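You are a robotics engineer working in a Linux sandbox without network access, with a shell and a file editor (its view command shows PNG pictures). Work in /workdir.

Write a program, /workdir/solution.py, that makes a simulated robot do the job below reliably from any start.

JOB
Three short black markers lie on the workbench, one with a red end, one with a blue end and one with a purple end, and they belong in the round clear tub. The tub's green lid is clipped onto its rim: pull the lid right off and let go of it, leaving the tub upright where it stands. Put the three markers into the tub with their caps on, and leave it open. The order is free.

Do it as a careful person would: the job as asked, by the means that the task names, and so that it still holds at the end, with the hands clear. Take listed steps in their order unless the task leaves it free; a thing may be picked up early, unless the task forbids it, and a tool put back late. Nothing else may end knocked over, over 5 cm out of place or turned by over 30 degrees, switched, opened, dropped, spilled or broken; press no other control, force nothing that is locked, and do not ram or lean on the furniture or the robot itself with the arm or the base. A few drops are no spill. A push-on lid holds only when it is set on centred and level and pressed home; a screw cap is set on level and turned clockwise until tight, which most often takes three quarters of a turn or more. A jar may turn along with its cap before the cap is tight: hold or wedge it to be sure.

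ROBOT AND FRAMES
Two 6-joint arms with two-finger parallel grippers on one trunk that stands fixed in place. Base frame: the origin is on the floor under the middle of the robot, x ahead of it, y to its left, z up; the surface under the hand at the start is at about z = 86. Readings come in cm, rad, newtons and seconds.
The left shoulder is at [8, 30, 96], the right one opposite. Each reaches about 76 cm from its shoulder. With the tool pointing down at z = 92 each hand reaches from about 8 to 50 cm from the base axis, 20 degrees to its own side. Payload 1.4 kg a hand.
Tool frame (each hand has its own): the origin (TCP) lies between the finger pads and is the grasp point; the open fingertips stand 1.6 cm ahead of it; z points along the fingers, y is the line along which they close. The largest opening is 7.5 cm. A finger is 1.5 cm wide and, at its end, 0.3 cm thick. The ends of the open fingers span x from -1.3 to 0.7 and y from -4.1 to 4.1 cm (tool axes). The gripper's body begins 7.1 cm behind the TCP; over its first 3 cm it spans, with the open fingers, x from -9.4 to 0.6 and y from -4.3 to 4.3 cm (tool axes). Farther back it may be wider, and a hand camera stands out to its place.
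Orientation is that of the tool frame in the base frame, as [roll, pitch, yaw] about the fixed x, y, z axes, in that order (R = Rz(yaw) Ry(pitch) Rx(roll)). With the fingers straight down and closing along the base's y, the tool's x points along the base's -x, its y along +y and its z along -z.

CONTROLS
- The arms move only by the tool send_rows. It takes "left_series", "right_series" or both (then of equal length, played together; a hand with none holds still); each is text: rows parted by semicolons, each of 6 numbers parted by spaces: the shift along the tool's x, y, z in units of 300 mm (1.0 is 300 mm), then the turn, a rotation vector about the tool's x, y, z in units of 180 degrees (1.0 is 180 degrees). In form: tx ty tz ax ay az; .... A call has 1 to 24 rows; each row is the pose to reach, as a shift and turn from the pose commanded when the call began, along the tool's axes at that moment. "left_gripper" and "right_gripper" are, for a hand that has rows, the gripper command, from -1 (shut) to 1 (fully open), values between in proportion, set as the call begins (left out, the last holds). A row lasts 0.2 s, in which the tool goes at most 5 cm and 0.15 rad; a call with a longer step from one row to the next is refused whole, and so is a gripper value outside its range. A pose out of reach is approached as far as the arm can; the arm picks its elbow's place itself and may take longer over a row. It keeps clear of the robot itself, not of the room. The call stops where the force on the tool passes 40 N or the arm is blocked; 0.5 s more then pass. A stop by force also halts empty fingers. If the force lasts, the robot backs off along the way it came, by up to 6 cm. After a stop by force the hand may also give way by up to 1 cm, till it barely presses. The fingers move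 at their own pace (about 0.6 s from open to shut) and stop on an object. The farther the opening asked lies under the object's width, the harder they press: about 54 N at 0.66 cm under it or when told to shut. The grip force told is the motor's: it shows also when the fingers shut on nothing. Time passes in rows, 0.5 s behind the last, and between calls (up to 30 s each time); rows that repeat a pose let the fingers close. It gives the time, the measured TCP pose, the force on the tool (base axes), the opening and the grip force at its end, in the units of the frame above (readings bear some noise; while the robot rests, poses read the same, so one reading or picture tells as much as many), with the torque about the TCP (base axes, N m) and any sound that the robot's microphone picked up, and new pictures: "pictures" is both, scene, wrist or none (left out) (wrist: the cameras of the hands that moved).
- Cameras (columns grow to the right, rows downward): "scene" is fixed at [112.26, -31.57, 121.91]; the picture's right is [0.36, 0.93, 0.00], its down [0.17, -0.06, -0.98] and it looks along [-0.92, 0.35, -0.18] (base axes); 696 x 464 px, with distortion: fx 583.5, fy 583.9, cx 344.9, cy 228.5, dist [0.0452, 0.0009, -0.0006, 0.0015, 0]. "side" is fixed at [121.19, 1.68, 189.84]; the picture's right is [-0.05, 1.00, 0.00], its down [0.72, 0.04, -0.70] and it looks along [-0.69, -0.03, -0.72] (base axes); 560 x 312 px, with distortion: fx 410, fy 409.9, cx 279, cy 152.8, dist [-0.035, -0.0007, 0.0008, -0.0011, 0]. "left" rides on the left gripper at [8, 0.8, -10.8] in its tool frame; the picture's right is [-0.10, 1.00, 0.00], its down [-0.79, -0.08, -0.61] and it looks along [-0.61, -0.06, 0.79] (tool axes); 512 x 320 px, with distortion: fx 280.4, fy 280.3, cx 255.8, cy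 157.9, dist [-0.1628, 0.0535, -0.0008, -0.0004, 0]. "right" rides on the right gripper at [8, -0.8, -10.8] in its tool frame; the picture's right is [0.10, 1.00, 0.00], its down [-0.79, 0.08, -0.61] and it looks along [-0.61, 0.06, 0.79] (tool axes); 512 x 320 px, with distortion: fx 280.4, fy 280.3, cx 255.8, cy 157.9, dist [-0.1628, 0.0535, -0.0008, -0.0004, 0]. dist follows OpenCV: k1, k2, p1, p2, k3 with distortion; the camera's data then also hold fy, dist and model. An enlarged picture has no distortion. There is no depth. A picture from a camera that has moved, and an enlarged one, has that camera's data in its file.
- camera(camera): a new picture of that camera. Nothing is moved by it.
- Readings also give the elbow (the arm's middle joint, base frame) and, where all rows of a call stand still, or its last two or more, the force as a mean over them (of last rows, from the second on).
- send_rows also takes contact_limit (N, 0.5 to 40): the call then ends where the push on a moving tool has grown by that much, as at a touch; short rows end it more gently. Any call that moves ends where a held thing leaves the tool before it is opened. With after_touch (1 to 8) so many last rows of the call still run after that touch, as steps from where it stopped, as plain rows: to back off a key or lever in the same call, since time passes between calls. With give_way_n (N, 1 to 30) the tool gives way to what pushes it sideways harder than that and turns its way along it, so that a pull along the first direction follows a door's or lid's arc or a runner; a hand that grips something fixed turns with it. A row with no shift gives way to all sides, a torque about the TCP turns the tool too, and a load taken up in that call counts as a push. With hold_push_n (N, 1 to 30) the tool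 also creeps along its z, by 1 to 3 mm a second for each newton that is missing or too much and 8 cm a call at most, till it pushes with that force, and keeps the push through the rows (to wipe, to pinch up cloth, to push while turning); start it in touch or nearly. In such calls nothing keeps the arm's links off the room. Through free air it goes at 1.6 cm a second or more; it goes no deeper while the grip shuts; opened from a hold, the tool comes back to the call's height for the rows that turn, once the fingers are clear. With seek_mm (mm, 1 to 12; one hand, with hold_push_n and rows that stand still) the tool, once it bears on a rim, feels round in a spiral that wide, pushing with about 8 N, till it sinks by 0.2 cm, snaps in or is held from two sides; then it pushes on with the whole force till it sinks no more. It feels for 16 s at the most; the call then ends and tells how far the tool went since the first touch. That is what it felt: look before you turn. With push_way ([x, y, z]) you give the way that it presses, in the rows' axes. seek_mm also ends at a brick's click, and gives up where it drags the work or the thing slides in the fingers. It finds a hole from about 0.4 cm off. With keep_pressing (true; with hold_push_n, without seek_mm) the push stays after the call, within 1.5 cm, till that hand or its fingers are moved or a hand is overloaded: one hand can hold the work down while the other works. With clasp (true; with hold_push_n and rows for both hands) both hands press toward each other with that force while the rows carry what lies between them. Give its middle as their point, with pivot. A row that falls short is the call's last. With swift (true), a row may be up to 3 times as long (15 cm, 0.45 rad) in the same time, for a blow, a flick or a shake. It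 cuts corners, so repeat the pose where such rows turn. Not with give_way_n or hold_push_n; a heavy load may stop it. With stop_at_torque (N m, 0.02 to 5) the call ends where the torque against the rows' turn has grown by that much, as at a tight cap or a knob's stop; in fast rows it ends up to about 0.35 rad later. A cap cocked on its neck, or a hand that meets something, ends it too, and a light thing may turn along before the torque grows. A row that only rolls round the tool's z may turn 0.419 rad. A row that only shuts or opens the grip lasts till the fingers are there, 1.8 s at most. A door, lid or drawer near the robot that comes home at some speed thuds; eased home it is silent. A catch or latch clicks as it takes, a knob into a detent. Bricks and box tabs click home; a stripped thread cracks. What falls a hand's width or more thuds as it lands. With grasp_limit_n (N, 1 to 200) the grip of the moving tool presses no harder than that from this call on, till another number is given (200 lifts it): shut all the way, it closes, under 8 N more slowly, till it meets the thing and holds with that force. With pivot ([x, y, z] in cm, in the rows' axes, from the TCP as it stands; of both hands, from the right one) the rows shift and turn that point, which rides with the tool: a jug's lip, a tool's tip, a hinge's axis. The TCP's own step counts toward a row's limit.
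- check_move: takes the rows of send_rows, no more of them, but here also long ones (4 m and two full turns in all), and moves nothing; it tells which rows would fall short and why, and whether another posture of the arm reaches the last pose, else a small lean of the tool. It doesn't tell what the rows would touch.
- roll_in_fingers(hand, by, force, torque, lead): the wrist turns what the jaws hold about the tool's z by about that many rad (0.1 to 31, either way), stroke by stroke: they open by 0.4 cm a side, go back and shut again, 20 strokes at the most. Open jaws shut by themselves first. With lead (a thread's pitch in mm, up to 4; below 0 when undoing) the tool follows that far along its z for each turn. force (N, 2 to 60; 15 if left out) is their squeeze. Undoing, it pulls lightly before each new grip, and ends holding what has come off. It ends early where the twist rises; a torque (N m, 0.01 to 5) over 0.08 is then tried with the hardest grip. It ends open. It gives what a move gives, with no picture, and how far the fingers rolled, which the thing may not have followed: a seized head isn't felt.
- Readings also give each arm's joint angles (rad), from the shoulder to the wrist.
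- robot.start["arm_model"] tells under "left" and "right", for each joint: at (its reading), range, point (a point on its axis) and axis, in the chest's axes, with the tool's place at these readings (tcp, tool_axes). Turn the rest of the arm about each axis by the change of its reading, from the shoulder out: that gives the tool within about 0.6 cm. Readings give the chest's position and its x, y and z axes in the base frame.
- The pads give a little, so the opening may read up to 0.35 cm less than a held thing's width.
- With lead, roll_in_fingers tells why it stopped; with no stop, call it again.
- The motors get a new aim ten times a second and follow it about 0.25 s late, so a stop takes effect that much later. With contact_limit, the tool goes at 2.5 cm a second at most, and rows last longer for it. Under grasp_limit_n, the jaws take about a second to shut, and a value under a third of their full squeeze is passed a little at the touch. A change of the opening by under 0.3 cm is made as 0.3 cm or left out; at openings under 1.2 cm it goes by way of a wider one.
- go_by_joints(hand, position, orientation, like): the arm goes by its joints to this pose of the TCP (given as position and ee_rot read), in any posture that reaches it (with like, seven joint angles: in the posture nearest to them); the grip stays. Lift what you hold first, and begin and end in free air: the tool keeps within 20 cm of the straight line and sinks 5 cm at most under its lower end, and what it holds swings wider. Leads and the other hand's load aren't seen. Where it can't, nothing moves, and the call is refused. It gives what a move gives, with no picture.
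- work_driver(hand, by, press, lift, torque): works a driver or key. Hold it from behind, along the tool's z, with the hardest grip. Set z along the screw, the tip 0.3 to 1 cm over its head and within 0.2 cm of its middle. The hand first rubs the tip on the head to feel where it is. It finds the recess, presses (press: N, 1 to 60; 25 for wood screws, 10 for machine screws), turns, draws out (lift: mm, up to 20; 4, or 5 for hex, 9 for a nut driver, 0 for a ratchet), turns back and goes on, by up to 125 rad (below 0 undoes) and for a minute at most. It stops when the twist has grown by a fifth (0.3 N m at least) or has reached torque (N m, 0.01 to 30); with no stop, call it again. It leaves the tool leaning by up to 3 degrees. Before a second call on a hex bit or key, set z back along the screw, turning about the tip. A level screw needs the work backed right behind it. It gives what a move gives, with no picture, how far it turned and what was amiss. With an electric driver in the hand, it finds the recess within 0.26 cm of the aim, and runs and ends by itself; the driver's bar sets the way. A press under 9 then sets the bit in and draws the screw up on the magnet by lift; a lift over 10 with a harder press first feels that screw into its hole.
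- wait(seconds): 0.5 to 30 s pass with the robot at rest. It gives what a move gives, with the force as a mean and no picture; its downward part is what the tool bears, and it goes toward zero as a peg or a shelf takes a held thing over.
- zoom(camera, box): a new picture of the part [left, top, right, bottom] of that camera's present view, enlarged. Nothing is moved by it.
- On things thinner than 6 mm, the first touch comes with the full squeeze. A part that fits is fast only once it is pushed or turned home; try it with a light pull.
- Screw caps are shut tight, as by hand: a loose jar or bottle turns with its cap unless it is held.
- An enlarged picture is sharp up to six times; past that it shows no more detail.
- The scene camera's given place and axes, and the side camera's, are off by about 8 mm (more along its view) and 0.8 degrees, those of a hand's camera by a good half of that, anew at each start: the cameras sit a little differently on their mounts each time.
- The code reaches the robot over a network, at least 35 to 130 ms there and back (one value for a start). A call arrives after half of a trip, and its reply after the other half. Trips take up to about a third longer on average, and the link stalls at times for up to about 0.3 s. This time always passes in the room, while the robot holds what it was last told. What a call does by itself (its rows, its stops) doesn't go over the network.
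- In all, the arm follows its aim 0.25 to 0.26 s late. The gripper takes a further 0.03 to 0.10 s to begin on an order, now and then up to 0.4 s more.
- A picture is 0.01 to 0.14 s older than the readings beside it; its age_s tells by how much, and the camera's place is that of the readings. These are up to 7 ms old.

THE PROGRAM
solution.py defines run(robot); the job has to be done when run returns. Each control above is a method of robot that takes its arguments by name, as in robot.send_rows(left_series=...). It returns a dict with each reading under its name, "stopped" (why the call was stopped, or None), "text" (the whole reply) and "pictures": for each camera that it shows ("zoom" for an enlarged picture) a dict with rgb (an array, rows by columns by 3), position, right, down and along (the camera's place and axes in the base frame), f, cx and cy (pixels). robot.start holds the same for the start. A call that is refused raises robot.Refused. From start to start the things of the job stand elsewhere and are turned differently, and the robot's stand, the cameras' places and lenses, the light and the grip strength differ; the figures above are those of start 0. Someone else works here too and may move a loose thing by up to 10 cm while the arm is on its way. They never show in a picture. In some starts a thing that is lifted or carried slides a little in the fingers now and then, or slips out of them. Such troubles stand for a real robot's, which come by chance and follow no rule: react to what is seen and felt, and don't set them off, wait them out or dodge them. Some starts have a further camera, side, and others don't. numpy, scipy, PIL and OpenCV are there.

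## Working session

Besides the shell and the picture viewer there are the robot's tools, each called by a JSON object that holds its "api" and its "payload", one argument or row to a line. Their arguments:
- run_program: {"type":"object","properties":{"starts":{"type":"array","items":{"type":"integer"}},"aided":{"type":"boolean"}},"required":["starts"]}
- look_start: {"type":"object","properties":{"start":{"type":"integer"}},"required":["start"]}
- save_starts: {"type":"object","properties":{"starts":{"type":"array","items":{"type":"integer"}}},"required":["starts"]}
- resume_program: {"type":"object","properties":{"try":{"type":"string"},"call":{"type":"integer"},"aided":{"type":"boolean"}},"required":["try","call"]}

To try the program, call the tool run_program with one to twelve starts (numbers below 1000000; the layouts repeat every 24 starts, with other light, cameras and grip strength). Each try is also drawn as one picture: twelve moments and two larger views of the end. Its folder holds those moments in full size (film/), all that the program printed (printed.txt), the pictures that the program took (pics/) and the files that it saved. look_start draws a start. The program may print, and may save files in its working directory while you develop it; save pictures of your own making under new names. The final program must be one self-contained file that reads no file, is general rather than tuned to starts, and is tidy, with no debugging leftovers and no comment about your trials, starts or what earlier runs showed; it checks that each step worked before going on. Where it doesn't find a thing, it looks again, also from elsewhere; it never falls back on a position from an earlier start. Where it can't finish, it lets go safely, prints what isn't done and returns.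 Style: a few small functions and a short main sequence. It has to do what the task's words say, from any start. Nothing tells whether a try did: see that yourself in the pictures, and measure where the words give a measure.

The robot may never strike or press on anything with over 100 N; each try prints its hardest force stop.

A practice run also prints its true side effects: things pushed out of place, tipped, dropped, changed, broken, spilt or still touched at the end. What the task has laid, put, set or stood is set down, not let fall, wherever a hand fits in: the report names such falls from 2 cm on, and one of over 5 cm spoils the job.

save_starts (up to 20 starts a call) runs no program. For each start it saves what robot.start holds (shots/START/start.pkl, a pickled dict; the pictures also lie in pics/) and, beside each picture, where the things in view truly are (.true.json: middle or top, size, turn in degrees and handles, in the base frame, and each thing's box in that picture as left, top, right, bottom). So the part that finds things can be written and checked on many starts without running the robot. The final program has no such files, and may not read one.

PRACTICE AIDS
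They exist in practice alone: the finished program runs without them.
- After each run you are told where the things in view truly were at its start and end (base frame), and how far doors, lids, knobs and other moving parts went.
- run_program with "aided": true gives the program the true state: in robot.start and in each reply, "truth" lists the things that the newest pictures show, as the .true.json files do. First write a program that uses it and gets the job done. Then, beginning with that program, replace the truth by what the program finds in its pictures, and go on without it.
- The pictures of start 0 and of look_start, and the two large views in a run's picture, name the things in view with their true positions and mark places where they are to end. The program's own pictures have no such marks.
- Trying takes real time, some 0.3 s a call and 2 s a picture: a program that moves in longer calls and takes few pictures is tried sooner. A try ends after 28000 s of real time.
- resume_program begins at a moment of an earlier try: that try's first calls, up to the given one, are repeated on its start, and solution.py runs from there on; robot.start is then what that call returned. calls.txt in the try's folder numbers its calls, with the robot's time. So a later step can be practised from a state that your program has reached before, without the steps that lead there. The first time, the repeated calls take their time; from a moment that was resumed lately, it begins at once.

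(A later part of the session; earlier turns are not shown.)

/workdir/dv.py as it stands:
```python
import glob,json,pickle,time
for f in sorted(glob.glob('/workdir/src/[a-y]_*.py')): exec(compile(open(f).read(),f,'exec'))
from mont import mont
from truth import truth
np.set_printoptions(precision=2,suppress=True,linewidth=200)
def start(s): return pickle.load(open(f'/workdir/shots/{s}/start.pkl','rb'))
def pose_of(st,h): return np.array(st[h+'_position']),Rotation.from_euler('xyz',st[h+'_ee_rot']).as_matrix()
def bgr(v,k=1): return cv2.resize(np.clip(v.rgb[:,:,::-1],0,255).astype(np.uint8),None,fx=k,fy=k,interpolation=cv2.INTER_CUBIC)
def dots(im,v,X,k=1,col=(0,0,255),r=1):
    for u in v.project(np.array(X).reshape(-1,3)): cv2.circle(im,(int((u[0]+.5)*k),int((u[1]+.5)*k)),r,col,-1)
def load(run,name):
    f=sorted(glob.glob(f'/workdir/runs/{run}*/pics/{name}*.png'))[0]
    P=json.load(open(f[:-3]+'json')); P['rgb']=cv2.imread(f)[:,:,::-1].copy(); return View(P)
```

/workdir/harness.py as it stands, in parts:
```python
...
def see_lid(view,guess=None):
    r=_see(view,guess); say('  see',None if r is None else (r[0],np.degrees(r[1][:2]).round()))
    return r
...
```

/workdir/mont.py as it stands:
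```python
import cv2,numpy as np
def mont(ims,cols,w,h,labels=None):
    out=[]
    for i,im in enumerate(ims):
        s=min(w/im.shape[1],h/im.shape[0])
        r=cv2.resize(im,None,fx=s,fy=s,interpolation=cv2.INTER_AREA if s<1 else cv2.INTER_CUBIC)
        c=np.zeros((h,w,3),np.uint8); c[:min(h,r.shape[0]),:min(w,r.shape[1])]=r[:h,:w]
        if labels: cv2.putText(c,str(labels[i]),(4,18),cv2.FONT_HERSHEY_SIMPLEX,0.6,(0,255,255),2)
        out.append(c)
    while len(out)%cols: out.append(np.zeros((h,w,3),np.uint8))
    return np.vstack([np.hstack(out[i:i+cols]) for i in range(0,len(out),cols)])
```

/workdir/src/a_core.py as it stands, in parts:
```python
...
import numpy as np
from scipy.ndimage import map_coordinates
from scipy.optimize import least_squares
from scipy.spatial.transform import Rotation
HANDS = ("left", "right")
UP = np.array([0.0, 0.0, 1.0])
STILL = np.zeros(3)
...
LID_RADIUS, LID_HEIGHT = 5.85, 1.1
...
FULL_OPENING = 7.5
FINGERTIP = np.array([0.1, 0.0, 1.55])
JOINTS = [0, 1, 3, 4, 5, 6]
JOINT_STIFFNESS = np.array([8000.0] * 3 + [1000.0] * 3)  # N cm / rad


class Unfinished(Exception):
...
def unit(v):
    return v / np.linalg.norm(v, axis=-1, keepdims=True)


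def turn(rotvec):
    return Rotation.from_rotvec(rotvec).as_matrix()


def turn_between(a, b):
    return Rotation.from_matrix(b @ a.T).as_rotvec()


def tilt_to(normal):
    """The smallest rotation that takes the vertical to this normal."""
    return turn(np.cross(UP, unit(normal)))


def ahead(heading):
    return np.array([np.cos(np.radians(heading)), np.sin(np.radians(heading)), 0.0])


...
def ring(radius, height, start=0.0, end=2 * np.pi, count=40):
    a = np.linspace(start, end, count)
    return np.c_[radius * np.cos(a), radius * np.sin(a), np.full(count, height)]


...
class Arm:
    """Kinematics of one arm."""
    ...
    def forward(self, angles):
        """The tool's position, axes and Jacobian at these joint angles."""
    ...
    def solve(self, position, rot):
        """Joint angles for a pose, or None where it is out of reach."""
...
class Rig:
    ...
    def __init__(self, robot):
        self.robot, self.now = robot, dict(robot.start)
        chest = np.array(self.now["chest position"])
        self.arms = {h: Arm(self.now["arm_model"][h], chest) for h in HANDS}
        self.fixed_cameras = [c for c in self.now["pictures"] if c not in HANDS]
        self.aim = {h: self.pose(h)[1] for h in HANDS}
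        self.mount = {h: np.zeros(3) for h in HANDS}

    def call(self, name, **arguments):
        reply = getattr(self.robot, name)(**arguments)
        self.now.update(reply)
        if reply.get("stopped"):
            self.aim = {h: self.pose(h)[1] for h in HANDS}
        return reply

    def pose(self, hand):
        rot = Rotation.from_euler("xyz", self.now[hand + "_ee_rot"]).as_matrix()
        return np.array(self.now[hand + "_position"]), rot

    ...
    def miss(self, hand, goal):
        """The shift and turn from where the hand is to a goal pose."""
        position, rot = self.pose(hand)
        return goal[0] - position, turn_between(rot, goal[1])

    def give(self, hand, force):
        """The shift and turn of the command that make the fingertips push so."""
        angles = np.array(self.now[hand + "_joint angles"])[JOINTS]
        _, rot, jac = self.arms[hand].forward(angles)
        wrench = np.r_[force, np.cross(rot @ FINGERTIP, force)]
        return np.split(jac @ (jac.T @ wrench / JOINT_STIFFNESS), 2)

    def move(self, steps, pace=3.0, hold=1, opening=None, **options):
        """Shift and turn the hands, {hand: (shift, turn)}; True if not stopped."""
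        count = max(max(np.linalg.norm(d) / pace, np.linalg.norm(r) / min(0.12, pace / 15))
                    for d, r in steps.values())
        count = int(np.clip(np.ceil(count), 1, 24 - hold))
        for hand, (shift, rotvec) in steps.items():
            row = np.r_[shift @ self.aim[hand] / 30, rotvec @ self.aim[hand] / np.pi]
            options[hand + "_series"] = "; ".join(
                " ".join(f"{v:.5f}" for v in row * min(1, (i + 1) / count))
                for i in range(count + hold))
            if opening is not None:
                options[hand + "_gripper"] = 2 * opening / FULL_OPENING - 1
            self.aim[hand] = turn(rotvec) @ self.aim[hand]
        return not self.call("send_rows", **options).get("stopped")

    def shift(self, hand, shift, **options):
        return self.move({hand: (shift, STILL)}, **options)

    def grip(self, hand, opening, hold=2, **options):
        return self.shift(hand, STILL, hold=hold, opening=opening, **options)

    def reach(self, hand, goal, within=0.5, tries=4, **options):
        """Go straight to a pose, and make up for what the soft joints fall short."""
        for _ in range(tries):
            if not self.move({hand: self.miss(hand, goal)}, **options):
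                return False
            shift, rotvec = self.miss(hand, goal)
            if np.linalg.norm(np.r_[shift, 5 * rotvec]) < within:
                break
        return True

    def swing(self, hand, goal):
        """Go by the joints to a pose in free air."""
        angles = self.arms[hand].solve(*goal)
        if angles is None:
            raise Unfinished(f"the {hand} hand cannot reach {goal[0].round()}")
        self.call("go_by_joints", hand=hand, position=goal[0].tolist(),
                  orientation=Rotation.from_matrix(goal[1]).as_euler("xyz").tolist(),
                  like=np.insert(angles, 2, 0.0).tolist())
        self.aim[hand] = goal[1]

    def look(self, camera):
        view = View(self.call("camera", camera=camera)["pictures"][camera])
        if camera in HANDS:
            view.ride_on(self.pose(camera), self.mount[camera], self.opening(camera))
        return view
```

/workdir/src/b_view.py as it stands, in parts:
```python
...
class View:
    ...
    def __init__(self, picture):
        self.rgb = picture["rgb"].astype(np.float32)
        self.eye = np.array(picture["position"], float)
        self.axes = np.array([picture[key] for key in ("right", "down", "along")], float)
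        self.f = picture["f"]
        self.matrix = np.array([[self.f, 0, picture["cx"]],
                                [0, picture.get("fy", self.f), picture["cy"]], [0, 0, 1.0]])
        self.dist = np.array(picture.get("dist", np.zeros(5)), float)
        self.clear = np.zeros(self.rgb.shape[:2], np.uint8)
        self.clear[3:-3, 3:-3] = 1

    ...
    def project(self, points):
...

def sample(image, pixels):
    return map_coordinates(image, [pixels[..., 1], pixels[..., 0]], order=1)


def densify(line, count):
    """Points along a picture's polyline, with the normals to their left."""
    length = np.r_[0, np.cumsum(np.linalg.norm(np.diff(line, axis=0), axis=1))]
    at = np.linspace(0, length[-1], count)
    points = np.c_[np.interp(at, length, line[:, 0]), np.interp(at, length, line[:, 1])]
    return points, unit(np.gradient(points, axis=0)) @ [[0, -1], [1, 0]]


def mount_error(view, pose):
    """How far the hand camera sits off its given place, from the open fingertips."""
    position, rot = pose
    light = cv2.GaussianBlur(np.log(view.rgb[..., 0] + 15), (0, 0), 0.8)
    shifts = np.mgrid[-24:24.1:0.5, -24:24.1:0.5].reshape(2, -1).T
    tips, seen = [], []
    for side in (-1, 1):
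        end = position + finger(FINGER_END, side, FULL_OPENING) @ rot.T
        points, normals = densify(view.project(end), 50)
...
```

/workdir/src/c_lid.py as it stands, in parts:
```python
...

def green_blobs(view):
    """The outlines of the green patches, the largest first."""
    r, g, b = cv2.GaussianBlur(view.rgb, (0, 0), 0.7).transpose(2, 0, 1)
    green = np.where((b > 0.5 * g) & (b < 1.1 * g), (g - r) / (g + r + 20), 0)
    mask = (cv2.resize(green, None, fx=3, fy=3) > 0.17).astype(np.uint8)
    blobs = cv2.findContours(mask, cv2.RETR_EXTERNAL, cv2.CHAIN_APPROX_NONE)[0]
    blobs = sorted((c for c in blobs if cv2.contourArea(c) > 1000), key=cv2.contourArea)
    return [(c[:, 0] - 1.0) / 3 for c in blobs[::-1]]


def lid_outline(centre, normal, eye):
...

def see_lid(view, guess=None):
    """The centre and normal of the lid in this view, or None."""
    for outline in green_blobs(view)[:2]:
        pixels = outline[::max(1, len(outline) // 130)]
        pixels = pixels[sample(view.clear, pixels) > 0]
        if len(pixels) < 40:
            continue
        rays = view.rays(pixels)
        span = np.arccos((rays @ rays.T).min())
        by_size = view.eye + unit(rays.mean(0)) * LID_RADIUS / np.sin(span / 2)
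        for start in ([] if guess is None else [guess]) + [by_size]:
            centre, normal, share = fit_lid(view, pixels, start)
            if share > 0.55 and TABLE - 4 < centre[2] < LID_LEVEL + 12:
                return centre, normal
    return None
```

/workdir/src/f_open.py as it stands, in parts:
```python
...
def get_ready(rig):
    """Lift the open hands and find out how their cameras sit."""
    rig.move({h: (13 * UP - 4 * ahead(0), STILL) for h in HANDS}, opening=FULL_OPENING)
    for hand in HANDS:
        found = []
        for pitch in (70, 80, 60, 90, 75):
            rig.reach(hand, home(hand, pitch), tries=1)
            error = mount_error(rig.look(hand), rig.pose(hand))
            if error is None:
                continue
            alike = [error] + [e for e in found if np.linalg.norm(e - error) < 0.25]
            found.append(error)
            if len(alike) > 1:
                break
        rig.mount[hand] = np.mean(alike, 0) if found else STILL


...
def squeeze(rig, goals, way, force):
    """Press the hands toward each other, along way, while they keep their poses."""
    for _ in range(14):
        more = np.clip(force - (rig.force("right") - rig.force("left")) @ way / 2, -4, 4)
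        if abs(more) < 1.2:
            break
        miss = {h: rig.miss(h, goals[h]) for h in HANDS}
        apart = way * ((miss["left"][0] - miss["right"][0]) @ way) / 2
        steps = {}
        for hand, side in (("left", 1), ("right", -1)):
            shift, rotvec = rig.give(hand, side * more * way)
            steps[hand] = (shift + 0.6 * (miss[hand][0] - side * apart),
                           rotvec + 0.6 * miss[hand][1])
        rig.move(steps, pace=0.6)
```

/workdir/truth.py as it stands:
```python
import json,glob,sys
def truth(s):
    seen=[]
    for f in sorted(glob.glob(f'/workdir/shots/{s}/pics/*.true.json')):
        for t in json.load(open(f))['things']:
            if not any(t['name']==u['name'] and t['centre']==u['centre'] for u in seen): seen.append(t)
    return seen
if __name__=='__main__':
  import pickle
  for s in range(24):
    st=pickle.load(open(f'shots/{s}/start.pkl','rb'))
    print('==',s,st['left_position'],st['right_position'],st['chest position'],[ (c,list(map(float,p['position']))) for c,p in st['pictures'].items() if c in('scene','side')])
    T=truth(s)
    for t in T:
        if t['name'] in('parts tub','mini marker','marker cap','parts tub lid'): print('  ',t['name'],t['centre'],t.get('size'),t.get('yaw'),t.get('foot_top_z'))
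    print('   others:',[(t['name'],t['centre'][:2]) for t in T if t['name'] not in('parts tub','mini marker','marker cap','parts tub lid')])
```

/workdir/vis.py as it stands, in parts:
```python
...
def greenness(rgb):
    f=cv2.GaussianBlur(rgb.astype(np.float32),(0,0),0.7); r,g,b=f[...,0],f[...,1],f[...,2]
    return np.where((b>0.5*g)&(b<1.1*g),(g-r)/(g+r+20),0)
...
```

View /workdir/v/a.png

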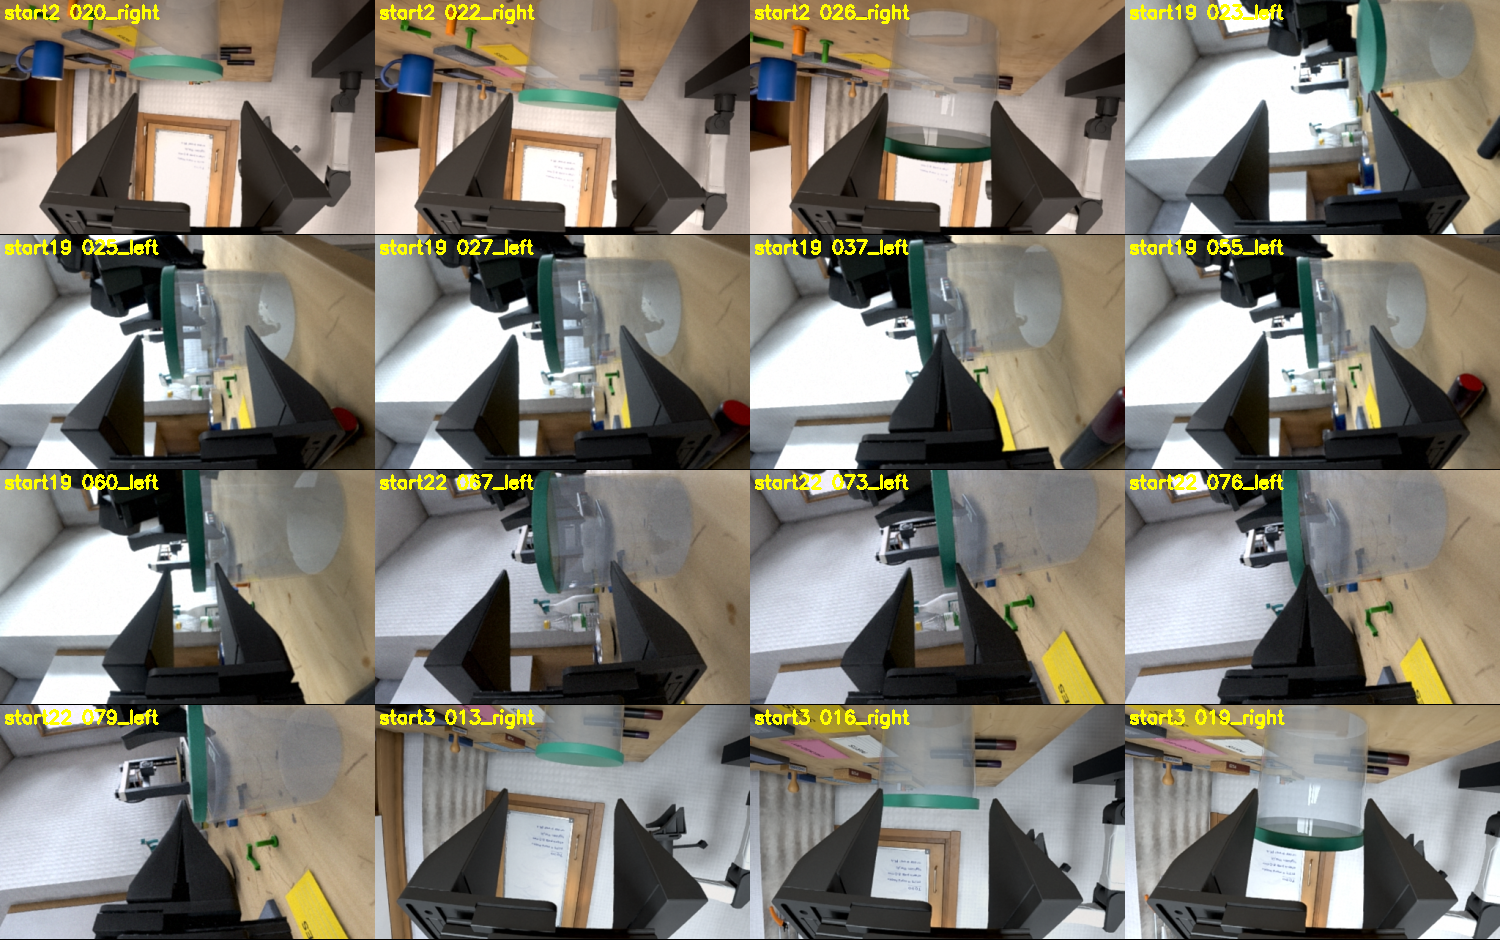

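{"api": "run_program", "payload": {
  "starts": [22,0]
}}

```text
start 22: the program ran to its end; ended at 92 s after 54 calls; force stops 0; side effects: none; picture: runs/016_start22/film.png
truly, at the start (base frame, cm): parts tub middle [54.6, -26.7, 91.5], turned -48.0 degrees; mini marker middle [47.3, 0.0, 86.9], turned -90.0 degrees; mini marker middle [53.3, 6.0, 86.9], turned -90.0 degrees; mini marker middle [47.3, 13.0, 86.9], turned -90.0 degrees; marker cap middle [44.3, 13.0, 86.9], turned -90.0 degrees; parts tub lid middle [54.6, -26.7, 96.7], turned -48.0 degrees; marker cap middle [50.3, 6.0, 86.9], turned -90.0 degrees; marker cap middle [44.3, 0.0, 86.9], turned -90.0 degrees; model kit runner middle [71.0, 21.0, 86.3], turned -84.0 degrees; model gear middle [72.5, 24.2, 86.3], turned -84.0 degrees; model wheel middle [69.7, 18.3, 86.3], turned -84.0 degrees; bent steel tab middle [72.2, 37.0, 88.7], turned to 40.0 degrees (shut -20.0, open 70.0); thick printed peg middle [65.5, -29.5, 87.5], turned -90.0 degrees; printed roller middle [72.8, 41.4, 89.5], turned -90.0 degrees; printed peg middle [67.0, -24.5, 87.5], turned -90.0 degrees; printed hook middle [68.1, -36.6, 86.4], turned -140.0 degrees
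truly, at the end (base frame, cm): parts tub middle [54.6, -26.7, 91.5], turned -48.0 degrees; mini marker middle [47.3, 0.0, 86.9], turned -90.0 degrees; mini marker middle [53.3, 6.0, 86.9], turned -90.0 degrees; mini marker middle [47.3, 13.0, 86.9], turned -90.0 degrees; parts tub lid middle [54.6, -26.7, 96.7], turned -48.0 degrees; marker cap middle [44.3, 13.0, 86.9], turned -90.0 degrees; marker cap middle [50.3, 6.0, 86.9], turned -90.0 degrees; thick printed peg middle [65.5, -29.5, 87.5], turned -90.0 degrees; marker cap middle [44.3, 0.0, 86.9], turned -90.0 degrees; printed peg middle [67.0, -24.5, 87.5], turned -90.0 degrees; printed hook middle [68.1, -36.6, 86.4], turned -140.0 degrees; bent steel tab middle [72.2, 37.0, 88.7], turned to 40.0 degrees (shut -20.0, open 70.0); model kit runner middle [71.0, 21.0, 86.3], turned -84.0 degrees; model gear middle [72.5, 24.2, 86.3], turned -84.0 degrees; model wheel middle [69.7, 18.3, 86.3], turned -84.0 degrees; printed roller middle [72.8, 41.4, 89.5], turned -90.0 degrees
truly, parts that move: bent steel tab turns from -20 (shut) to 70 (open) degrees: 40 at the start, 40 to 40 on the way, 40 at the end

start 0: the program ran to its end; ended at 94 s after 54 calls; force stops 0; side effects: none; picture: runs/016_start0/film.png
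truly, at the start (base frame, cm): parts tub middle [50.1, -11.9, 91.5], turned 95.0 degrees; mini marker middle [47.3, 0.0, 86.9], turned -90.0 degrees; mini marker middle [53.3, 6.0, 86.9], turned -90.0 degrees; mini marker middle [47.3, 13.0, 86.9], turned -90.0 degrees; marker cap middle [44.3, 13.0, 86.9], turned -90.0 degrees; parts tub lid middle [50.1, -11.9, 96.7], turned 95.0 degrees; thick printed peg middle [65.5, -29.5, 87.5], turned -90.0 degrees; marker cap middle [50.3, 6.0, 86.9], turned -90.0 degrees; printed peg middle [67.0, -24.5, 87.5], turned -90.0 degrees; printed hook middle [68.1, -36.6, 86.4], turned -140.0 degrees; marker cap middle [44.3, 0.0, 86.9], turned -90.0 degrees; model kit runner middle [71.0, 21.0, 86.3], turned -84.0 degrees; model gear middle [72.5, 24.2, 86.3], turned -84.0 degrees; model wheel middle [69.7, 18.3, 86.3], turned -84.0 degrees; bent steel tab middle [72.2, 37.0, 88.7], turned to 40.0 degrees (shut -20.0, open 70.0); index card middle [68.0, -11.5, 86.1], turned -94.0 degrees
truly, at the end (base frame, cm): parts tub middle [48.3, -13.9, 91.5], turned 85.0 degrees; mini marker middle [47.3, 0.0, 86.9], turned -90.0 degrees; mini marker middle [53.3, 6.0, 86.9], turned -90.0 degrees; mini marker middle [47.3, 13.0, 86.9], turned -90.0 degrees; parts tub lid middle [48.3, -13.9, 96.7], turned 85.0 degrees; marker cap middle [44.3, 13.0, 86.9], turned -90.0 degrees; marker cap middle [50.3, 6.0, 86.9], turned -90.0 degrees; thick printed peg middle [65.5, -29.5, 87.5], turned -90.0 degrees; marker cap middle [44.3, 0.0, 86.9], turned -90.0 degrees; printed peg middle [67.0, -24.5, 87.5], turned -90.0 degrees; printed hook middle [68.1, -36.6, 86.4], turned -140.0 degrees; bent steel tab middle [72.2, 37.0, 88.7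], turned to 40.0 degrees (shut -20.0, open 70.0); model kit runner middle [71.0, 21.0, 86.3], turned -84.0 degrees; model gear middle [72.5, 24.2, 86.3], turned -84.0 degrees; model wheel middle [69.7, 18.3, 86.3], turned -84.0 degrees; printed roller middle [72.8, 41.4, 89.5], turned -90.0 degrees
truly, parts that move: bent steel tab turns from -20 (shut) to 70 (open) degrees: 40 at the start, 40 to 40 on the way, 40 at the end; bench scale tare button slides from 0 (shut) to 2 (open) mm: -0 at the start, -0 to -0 on the way, -0 at the end
```

```bash
cd /workdir; cat > t6.py <<'E'
from dv import *
import matplotlib; matplotlib.use('Agg'); import matplotlib.pyplot as plt
fig,ax=plt.subplots(4,6,figsize=(18,10)); r=0
for s in(22,0):
    D,M=pickle.load(open(f'runs/016_start{s}/d.pkl','rb'))
    for h in HANDS:
        a=Arm(M[h],np.array([0,0,96.])); d=[x for x in D if x[0]==h][1:-1]
        qc=np.array([a.solve(*x[1]) for x in d]); qm=np.array([a.solve(*x[2]) for x in d]); qr=np.array([x[3] for x in d])[:,JOINTS]
        print(s,h,'ik-read',(qm-qr).mean(0)*1000,(qm-qr).std(0)*1000)
        e=(qc-qr)*1000; dq=np.diff(qr,axis=0)*1000
        for j in range(6):
            ax[r,j].plot(dq[:12,j],e[1:13,j],'b.'); ax[r,j].plot(dq[12:,j],e[13:,j],'r.'); ax[r,j].grid(); ax[r,j].set_title(f'{s} {h} j{j}')
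        r+=1
plt.tight_layout(); plt.savefig('v/a.png',dpi=80)
E
python t6.py
```

```text
Traceback (most recent call last):
  File "/workdir/t6.py", line 2, in <module>
    import matplotlib; matplotlib.use('Agg'); import matplotlib.pyplot as plt
    ^^^^^^^^^^^^^^^^^
ModuleNotFoundError: No module named 'matplotlib'
```

View /workdir/v/a.png

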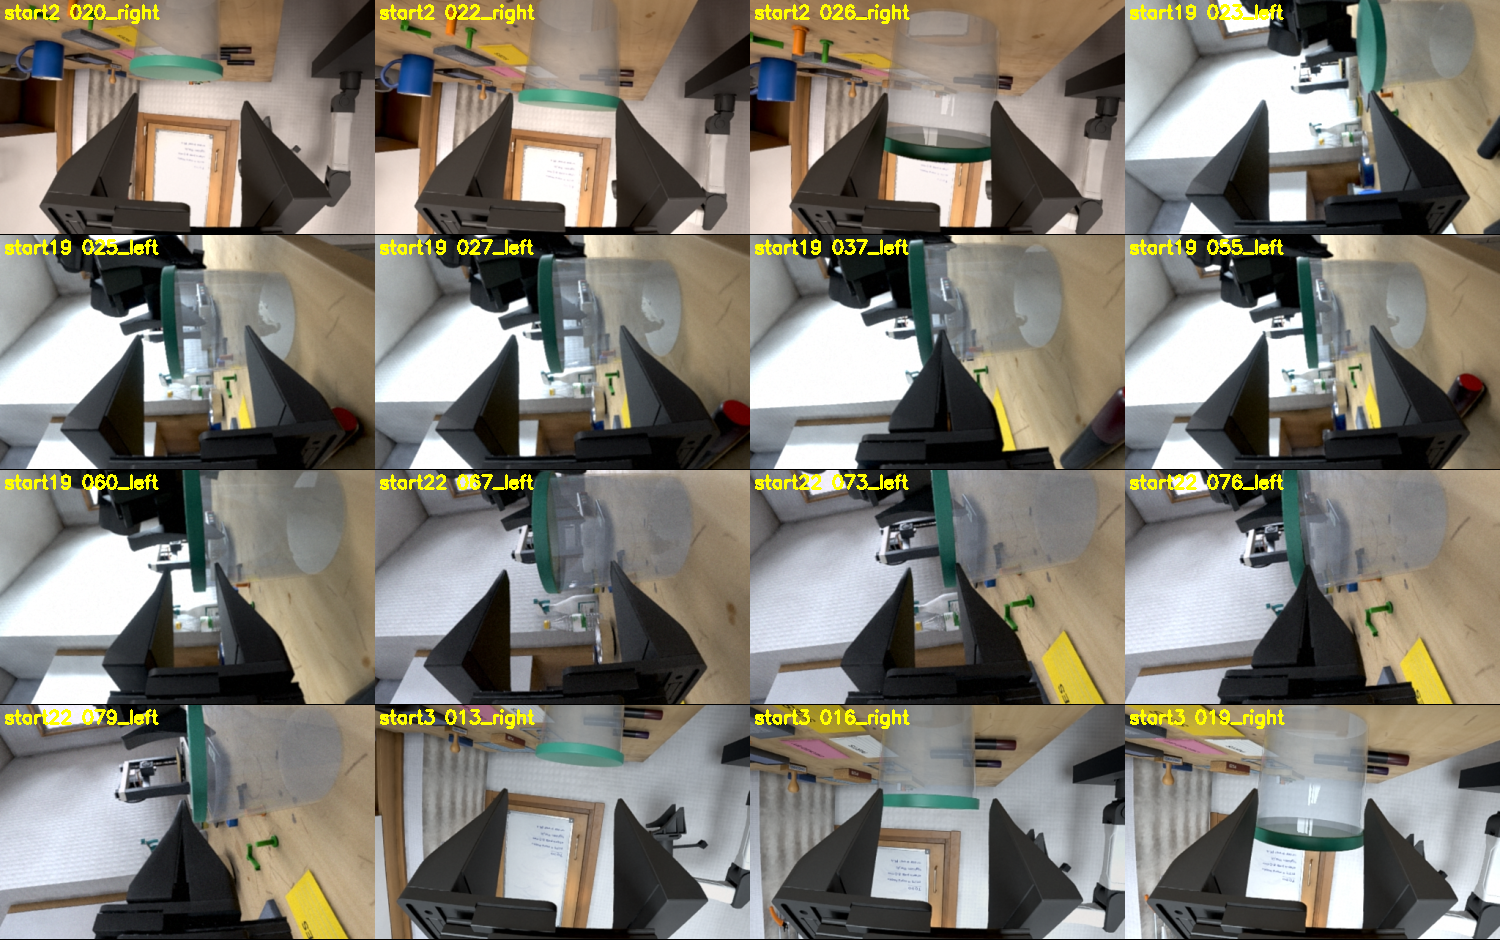

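```bash
cd /workdir; cat >> dv.py <<'E'
def scatter(sets,xr,yr,title,W=230,H=190):
    im=np.full((H,W,3),255,np.uint8); px=lambda x,y:(int((np.clip(x,-xr,xr)/xr*.48+.5)*W),int((.5-np.clip(y,-yr,yr)/yr*.48)*H))
    for v in np.arange(-yr,yr+1,10): cv2.line(im,px(-xr,v),px(xr,v),(220,220,220) if v else (120,120,120))
    cv2.line(im,px(0,-yr),px(0,yr),(120,120,120))
    for (X,Y),c in zip(sets,((255,0,0),(0,0,255),(0,150,0))):
        for x,y in zip(X,Y): cv2.circle(im,px(x,y),2,c,-1)
    cv2.putText(im,title,(3,12),0,.45,(0,0,0)); return im
E
cat > t6.py <<'E'
from dv import *
ims=[]
for s in(22,0):
    D,M=pickle.load(open(f'runs/016_start{s}/d.pkl','rb'))
    for h in HANDS:
        a=Arm(M[h],np.array([0,0,96.])); d=[x for x in D if x[0]==h][1:-1]
        qc=np.array([a.solve(*x[1]) for x in d]); qm=np.array([a.solve(*x[2]) for x in d]); qr=np.array([x[3] for x in d])[:,JOINTS]
        print(s,h,'ik-read',(qm-qr).mean(0)*1000,(qm-qr).std(0)*1000)
        e=(qc-qr)*1000; dq=np.diff(qr,axis=0)*1000
        for j in range(6): ims.append(scatter([(dq[:12,j],e[1:13,j]),(dq[12:,j],e[13:,j])],100,50,f'{s} {h} j{j}'))
cv2.imwrite('v/a.png',mont(ims,6,230,190))
E
python t6.py
```

```text
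22 left ik-read [-0.28 -0.7   1.18 -1.42  0.16  0.12] [0.48 1.14 1.71 2.72 0.77 2.13]
22 right ik-read [ 0.14 -0.1   0.49 -0.26 -0.29  0.34] [0.54 0.8  1.55 1.42 0.74 0.67]
0 left ik-read [-0.07 -0.32  0.52 -0.72 -0.23  0.07] [0.55 1.1  2.4  2.25 0.8  1.35]
0 right ik-read [ 0.04 -0.6   1.48 -1.23  0.4   0.04] [0.58 0.75 1.17 0.91 1.24 0.66]
```

View /workdir/v/a.png

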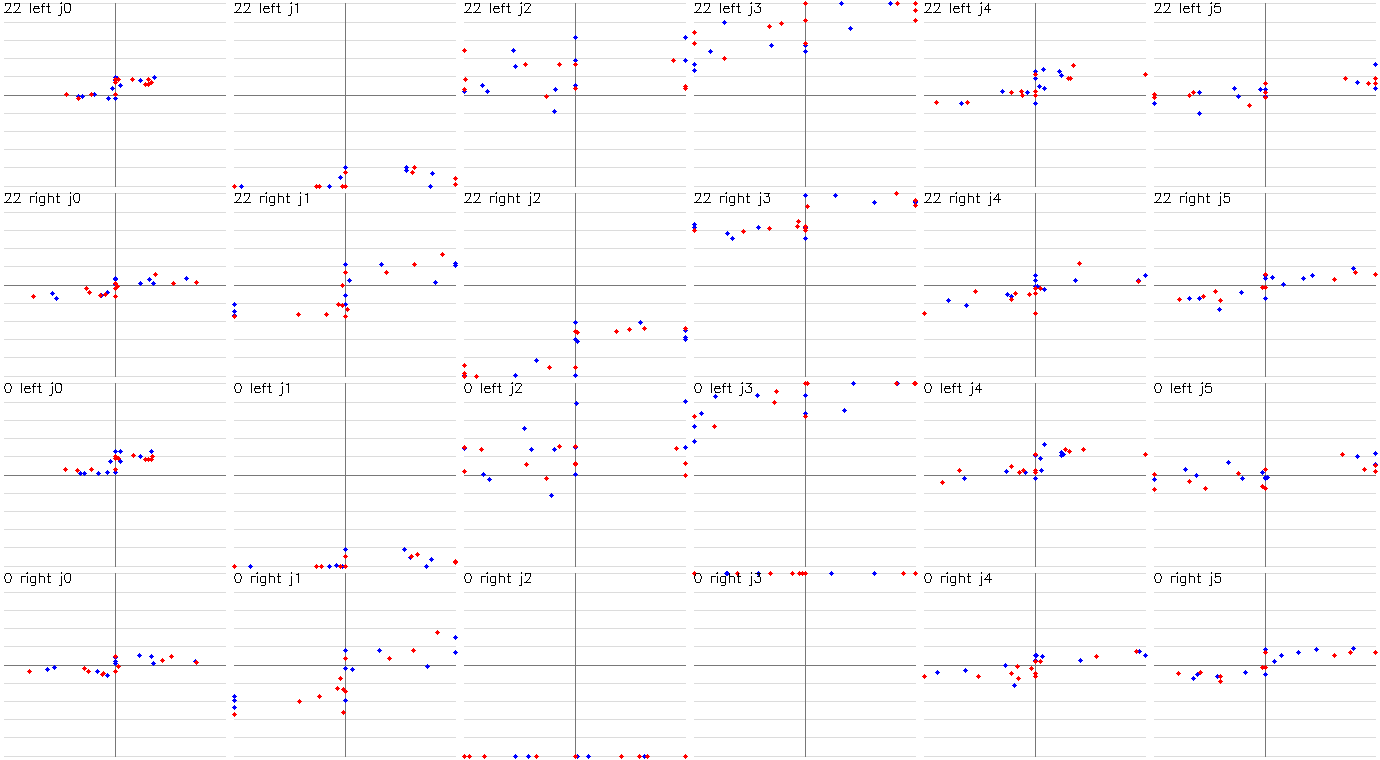

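```bash
cd /workdir; cat > t7.py <<'E'
from dv import *
for s in(22,0):
    D,M=pickle.load(open(f'runs/016_start{s}/d.pkl','rb'))
    for h in HANDS:
        a=Arm(M[h],np.array([0,0,96.])); d=[x for x in D if x[0]==h][1:-1]
        qr=np.array([x[3] for x in d])[:,JOINTS]
        # true command offset unknown: fit it
        def model(x,ret=False):
            dz=x[:6]/1000; off=x[6:]; lead=np.zeros(6); out=[]; raw=[]
            qc=[a.solve(c[1][0]+off,c[1][1]) for c in d]
            for i in range(1,len(d)):
                l=lead+qc[i]-qc[i-1]; nl=np.clip(l,-dz,dz); pred=l-nl; dq=qr[i]-qr[i-1]
                lead=np.where(np.abs(dq)>0.002,np.sign(dq)*dz,nl)
                if i>1:
                    Jm=a.forward(qr[i])[2]; out.append(np.r_[(dq-pred)*1000,10*(Jm@(dq-pred))[:3]]); raw.append(10*(Jm@(dq-qc[i]+qc[i-1]))[:3])
            return (np.array(out),np.array(raw)) if ret else np.array(out)[:,:6].ravel()
        r=least_squares(model,np.r_[4,12,12,9,6,6,0,0,0.],diff_step=0.03,x_scale=[3]*6+[1]*3,max_nfev=12,loss='soft_l1',f_scale=2)
        o,raw=model(r.x,True); print(s,h,r.x.round(1),'res mrad',o[:,:6].std(0).round(1),'mm',o[:,6:].std(0).round(1),'raw mm',raw.std(0).round(1))
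E
python t7.py
```

```text
22 left [ 3.9 14.5  6.7  5.6  5.9  3.9  0.2 -0.7 -2.9] res mrad [1.6 5.8 3.2 7.3 3.5 4.6] mm [0.9 0.8 3.7] raw mm [2.4 2.7 8.6]
22 right [ 3.7 12.  10.7  7.9  5.3  6.2  0.3  0.2 -0.7] res mrad [2.3 4.4 5.1 2.9 4.5 2.6] mm [0.9 1.  2.2] raw mm [2.6 1.5 3.8]
0 left [ 3.7 13.4  4.1  7.   5.6  4.1  0.  -0.1 -2.4] res mrad [2.5 5.7 5.6 6.9 3.4 4.9] mm [1.3 1.2 4. ] raw mm [2.5 2.9 8.9]
0 right [ 2.9 11.9  7.1  5.8  4.5  6.5 -0.2 -0.  -1.7] res mrad [1.6 4.  7.  5.1 3.2 2.4] mm [1.  0.7 1.7] raw mm [2.2 1.4 4.7]
```

```bash
cd /workdir; cat > t8.py <<'E'
from dv import *
import sys
ims=[];lab=[]
for run,name in(('015_start19','025'),('015_start19','027'),('015_start19','055'),('015_start22','067'),('015_start3','016'),('015_start2','022')):
    v=load(run,name); o=green_blobs(v)[0]; k=4; im=bgr(v,k); im=(255*(im/255.)**.7).astype(np.uint8)
    for u in o[::6]: cv2.circle(im,(int((u[0]+.5)*k),int((u[1]+.5)*k)),1,(0,255,255),-1)
    r=see_lid(v); print(run,name,r)
    if r: dots(im,v,lid_outline(*r,v.eye),k)
    c=o.mean(0)*k; x0,y0=int(max(0,c[0]-400)),int(max(0,c[1]-400)); im=im[y0:y0+800,x0:x0+800]
    if np.ptp(o[:,1])>np.ptp(o[:,0]): im=np.rot90(im[:,250:550])
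    else: im=im[250:550]
    ims.append(np.ascontiguousarray(im)); lab.append(run+name)
cv2.imwrite('v/a.png',mont(ims,2,750,281,lab))
E
python t8.py
```

```text
015_start19 025 (array([40.82, -9.3 , 96.48]), array([0.  , 0.01, 1.  ]))
015_start19 027 (array([39.38, -7.7 , 95.87]), array([ 0.04, -0.06,  1.  ]))
015_start19 055 (array([40.34, -8.18, 96.4 ]), array([ 0.02, -0.  ,  1.  ]))
015_start22 067 (array([ 53.7 , -24.22,  98.42]), array([-0.01, -0.09,  1.  ]))
015_start3 016 (array([59.37, -7.02, 95.23]), array([-0.  ,  0.06,  1.  ]))
015_start2 022 (array([ 45.47, -24.74,  97.32]), array([-0.01,  0.05,  1.  ]))
```

View /workdir/v/a.png

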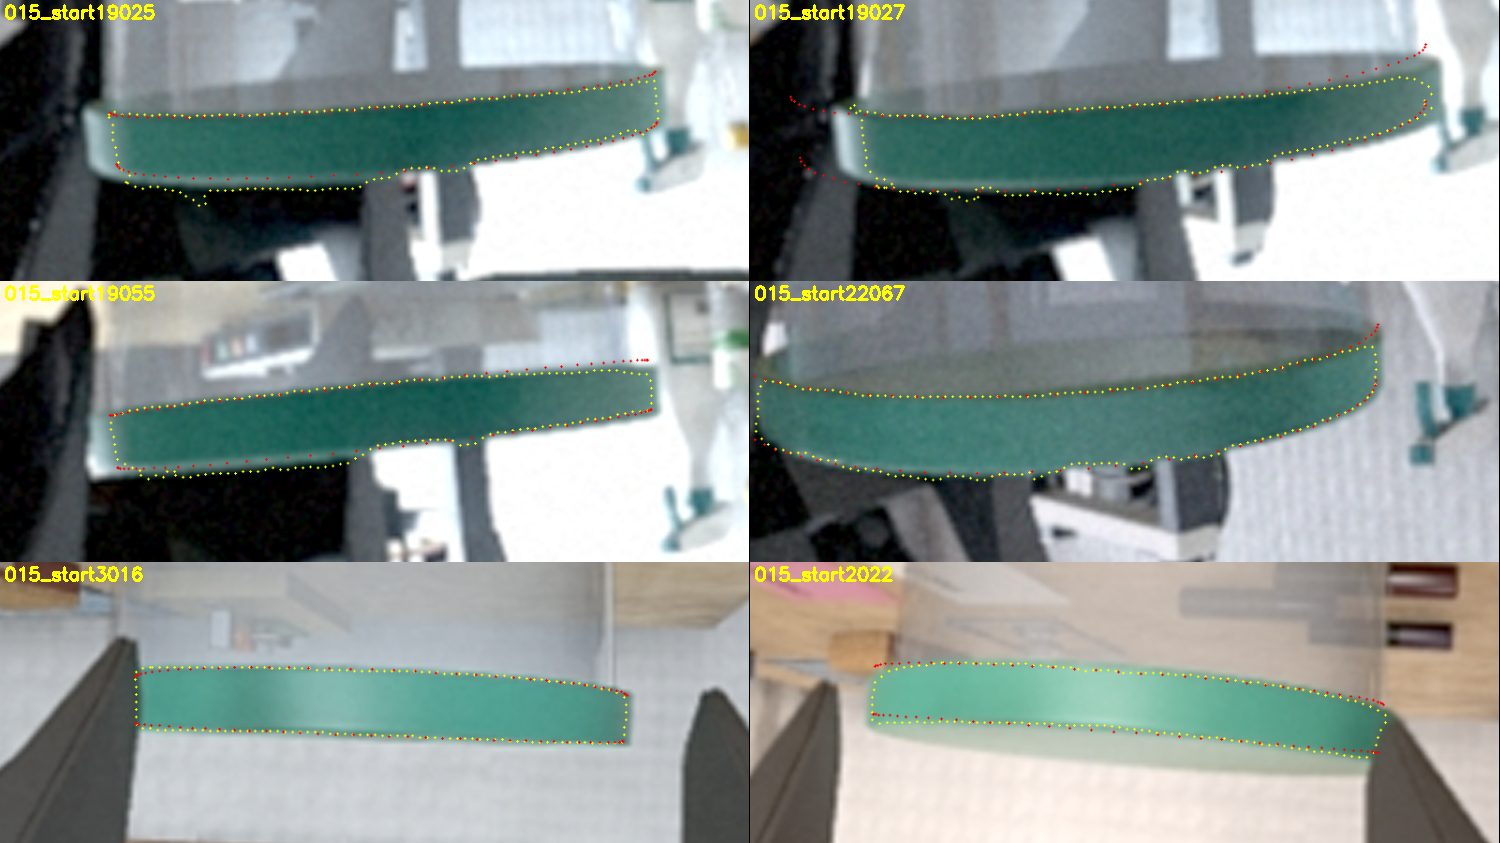

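```bash
cd /workdir; python - <<'E'
s=open('src/b_view.py').read()
s=s.replace('''def sample(image, pixels):
    return map_coordinates(image, [pixels[..., 1], pixels[..., 0]], order=1)
''','''def sample(image, pixels):
    places = np.reshape(pixels, (-1, pixels.shape[-2], 2)).astype(np.float32)
    return cv2.remap(image, places, None, cv2.INTER_LINEAR).reshape(pixels.shape[:-1] + image.shape[2:])


def across(view, *curves):
    """The points of these curves, and the picture's unit normals to them."""
    normals = [unit(np.gradient(view.project(c), axis=0)) @ [[0, -1], [1, 0]] for c in curves]
    return np.vstack(curves), np.vstack(normals)


def climb(score, start, spread, count=300, rounds=9):
    """The parameters near start that score best, by rounds of ever closer trials."""
    rng, best, cover = np.random.default_rng(0), np.array(start, float), np.diag(np.square(spread))
    for _ in range(rounds):
        trials = np.vstack([best, rng.multivariate_normal(best, cover, count)])
        elite = trials[np.argsort(-score(trials))[:count // 12]]
        best, cover = elite[0], 0.15 * cover + np.cov(elite.T)
    return best
''')
s=s.replace("self.clear = np.zeros(self.rgb.shape[:2], np.uint8)","self.clear = np.zeros(self.rgb.shape[:2], np.float32)")
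open('src/b_view.py','w').write(s)
s=open('src/a_core.py').read()
s=s.replace("from scipy.ndimage import map_coordinates\n","")
s=s.replace("JOINT_STIFFNESS = np.array([8000.0] * 3 + [1000.0] * 3)  # N cm / rad\n","JOINT_STIFFNESS = np.array([8000.0] * 3 + [1000.0] * 3)  # N cm / rad\nJOINT_PLAY = np.array([3.5, 11, 7, 6, 5, 5]) / 1000  # rad by which friction holds a joint back\n")
s=s.replace('''        self.mount = {h: np.zeros(3) for h in HANDS}
''','''        self.mount = {h: np.zeros(3) for h in HANDS}
        self.lead = {h: np.zeros(6) for h in HANDS}
''')
s=s.replace('''        reply = getattr(self.robot, name)(**arguments)
        self.now.update(reply)
        if reply.get("stopped"):
            self.aim = {h: self.pose(h)[1] for h in HANDS}
        return reply
''','''        before = {h: self.angles(h) for h in HANDS}
        reply = getattr(self.robot, name)(**arguments)
        self.now.update(reply)
        for hand in HANDS:
            self.lead[hand] = self.lead_for(hand, self.angles(hand) - before[hand], 0.003)
            if reply.get("stopped"):
                self.aim[hand], self.lead[hand] = self.pose(hand)[1], np.zeros(6)
        return reply

    def angles(self, hand):
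        return np.array(self.now[hand + "_joint angles"])[JOINTS]

    def jacobian(self, hand):
        return self.arms[hand].forward(self.angles(hand))[2]

    def lead_for(self, hand, change, least):
        """How far the command is ahead of each joint, once they have turned that way."""
        return np.where(np.abs(change) > least, np.sign(change) * JOINT_PLAY, self.lead[hand])
''')
a=s.index('    def give(self'); b=s.index('    def shift(self')
s=s[:a]+'''    def give(self, hand, force):
        """The shift and turn of the command that make the fingertips push so."""
        jac = self.jacobian(hand)
        wrench = np.r_[force, np.cross(self.pose(hand)[1] @ FINGERTIP, force)]
        return jac @ (jac.T @ wrench / JOINT_STIFFNESS)

    def take_up_play(self, hand, step):
        """What to add to a step so that the joints which reverse start at once."""
        jac = self.jacobian(hand)
        lead = self.lead_for(hand, np.linalg.lstsq(jac, step, rcond=1e-4)[0], 0.001)
        extra, self.lead[hand] = jac @ (lead - self.lead[hand]), lead
        return extra

    def move(self, steps, pace=3.0, hold=1, opening=None, free=True, **options):
        """Shift and turn the hands, {hand: step}; True if nothing stopped them."""
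        count = max(np.linalg.norm(s[:3]) / pace + np.linalg.norm(s[3:]) / min(0.11, pace / 15)
                    for s in steps.values())
        count = int(np.clip(np.ceil(count), 1, 24 - hold))
        for hand, step in steps.items():
            extra = self.take_up_play(hand, step) if free else 0
            rows = [extra + step * min(1, (i + 1) / count) for i in range(count + hold)]
            axes = self.aim[hand]
            options[hand + "_series"] = "; ".join(
                " ".join(f"{v:.5f}" for v in np.r_[row[:3] @ axes / 30, row[3:] @ axes / np.pi])
                for row in rows)
            if opening is not None:
                options[hand + "_gripper"] = 2 * opening / FULL_OPENING - 1
            self.aim[hand] = turn(rows[-1][3:]) @ axes
        return not self.call("send_rows", **options).get("stopped")

'''+s[b:]
s=s.replace("return self.move({hand: (shift, STILL)}, **options)","return self.move({hand: np.r_[shift, STILL]}, **options)")
s=s.replace("return goal[0] - position, turn_between(rot, goal[1])","return np.r_[goal[0] - position, turn_between(rot, goal[1])]")
s=s.replace('''            shift, rotvec = self.miss(hand, goal)
            if np.linalg.norm(np.r_[shift, 5 * rotvec]) < within:''','''            if np.linalg.norm(self.miss(hand, goal) * [1, 1, 1, 5, 5, 5]) < within:''')
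a=s.index('    def swing(self'); b=s.index('    def look(self'); s=s[:a]+s[b:]
open('src/a_core.py','w').write(s)
s=open('src/f_open.py').read()
s=s.replace("{h: (13 * UP - 4 * ahead(0), STILL) for h in HANDS}","{h: np.r_[10 * UP - 5 * ahead(0), STILL] for h in HANDS}")
a=s.index('        apart = way'); b=s.index('        rig.move(steps, pace=0.6)')
s=s[:a]+'''        apart = np.r_[way, STILL] * ((miss["left"] - miss["right"])[:3] @ way) / 2
        steps = {h: rig.give(h, side * more * way) + 0.6 * (miss[h] - side * apart)
                 for h, side in (("left", 1), ("right", -1))}
'''+s[b:].replace("rig.move(steps, pace=0.6)","rig.move(steps, pace=0.8, free=False)")
open('src/f_open.py','w').write(s)
s=open('src/c_lid.py').read()
s=s.replace('''def green_blobs(view):
    """The outlines of the green patches, the largest first."""
    r, g, b = cv2.GaussianBlur(view.rgb, (0, 0), 0.7).transpose(2, 0, 1)
    green = np.where((b > 0.5 * g) & (b < 1.1 * g), (g - r) / (g + r + 20), 0)
    mask = (cv2.resize(green, None, fx=3, fy=3) > 0.17).astype(np.uint8)
''','''def greenness(view):
    r, g, b = cv2.GaussianBlur(view.rgb, (0, 0), 0.7).transpose(2, 0, 1)
    return np.where((b > 0.5 * g) & (b < 1.1 * g), (g - r) / (g + r + 30), np.float32(0))


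def green_blobs(view):
    """The outlines of the green patches, the largest first."""
    mask = (cv2.resize(greenness(view), None, fx=3, fy=3) > 0.15).astype(np.uint8)
''')
s=s.replace('''def see_lid(''','''def refine_lid(view, centre, normal):
    """Lay the lid's edges on the picture's; colour alone fades where the lid is seen aslant."""
    rot = tilt_to(normal)
    x, y, z = (view.eye - centre) @ rot
    middle, half = np.arctan2(y, x), np.arccos(min(0.999, LID_RADIUS / np.hypot(x, y)))
    hem = ring(LID_RADIUS, -LID_HEIGHT / 2, middle - half, middle + half, 50)
    near = ring(LID_RADIUS, LID_HEIGHT / 2, middle + half, middle - half, 50)
    far = ring(LID_RADIUS, LID_HEIGHT / 2, middle + half, middle - half + 2 * np.pi, 50)
    curves = [hem[2:-2], np.linspace(hem[-1], near[0], 30)[3:-3],
              (far if z > LID_HEIGHT else near)[2:-2], np.linspace(near[-1], hem[0], 30)[3:-3]]
    points, inward = across(view, *(centre + c @ rot.T for c in curves))
    shown = sample(view.clear, view.project(points)) > 0.9
    spokes, inward = points[shown] - centre, -inward[shown]
    tones, green = np.sqrt(cv2.GaussianBlur(view.rgb, (0, 0), 0.6) + 5), greenness(view)

    def score(trials):
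        tilts = np.c_[trials[:, 3:], np.zeros(len(trials))]
        pixels = view.project(trials[:, None, :3] + spokes + np.cross(tilts[:, None], spokes))
        step = np.linalg.norm(sample(tones, pixels + inward) - sample(tones, pixels - inward), axis=-1)
        inside, outside = (np.clip(sample(green, pixels + k * inward), 0, 0.25) for k in (2.5, -2.5))
        return (np.tanh(step / 3) * (0.3 + np.tanh(inside / 0.04)) + 2 * (inside - outside)).mean(1)

    best = climb(score, np.r_[centre, 0, 0], [0.4, 0.4, 0.15, 0.02, 0.02], rounds=12)
    return best[:3], turn(np.r_[best[3:], 0]) @ normal


def see_lid(''')
s=s.replace("                return centre, normal\n    return None","                return refine_lid(view, centre, normal)\n    return None")
s=s.replace("pixels[sample(view.clear, pixels) > 0]","pixels[sample(view.clear, pixels) > 0.9]")
open('src/c_lid.py','w').write(s)
s=open('t8.py').read()
s=s.replace("r=see_lid(v); print(run,name,r)","t=time.time(); r=see_lid(v); print(run,name,r,time.time()-t); pp,nn=across(v,lid_outline(*r,v.eye)); print(((v.project(pp)-v.project(r[0]))*nn).sum(1).mean())")
open('t8.py','w').write(s)
E
python t8.py
```

```text
015_start19 025 (array([40.16, -8.56, 96.27]), array([ 0.01, -0.01,  1.  ])) 0.639695405960083
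-11.886420780876932
015_start19 027 (array([40.58, -8.66, 96.43]), array([0.01, 0.01, 1.  ])) 0.6667430400848389
-12.265943191661302
015_start19 055 (array([40.62, -8.39, 96.4 ]), array([ 0.03, -0.  ,  1.  ])) 0.45244741439819336
-13.267110751989867
015_start22 067 (array([ 53.36, -23.88,  98.3 ]), array([-0.01, -0.08,  1.  ])) 0.3507821559906006
-12.386942556931013
015_start3 016 (array([59.27, -6.79, 95.27]), array([-0.  ,  0.04,  1.  ])) 0.37671566009521484
-15.655978309339895
015_start2 022 (array([ 46.6 , -24.36,  97.54]), array([-0.04,  0.01,  1.  ])) 0.40717339515686035
-16.965379562228964
```

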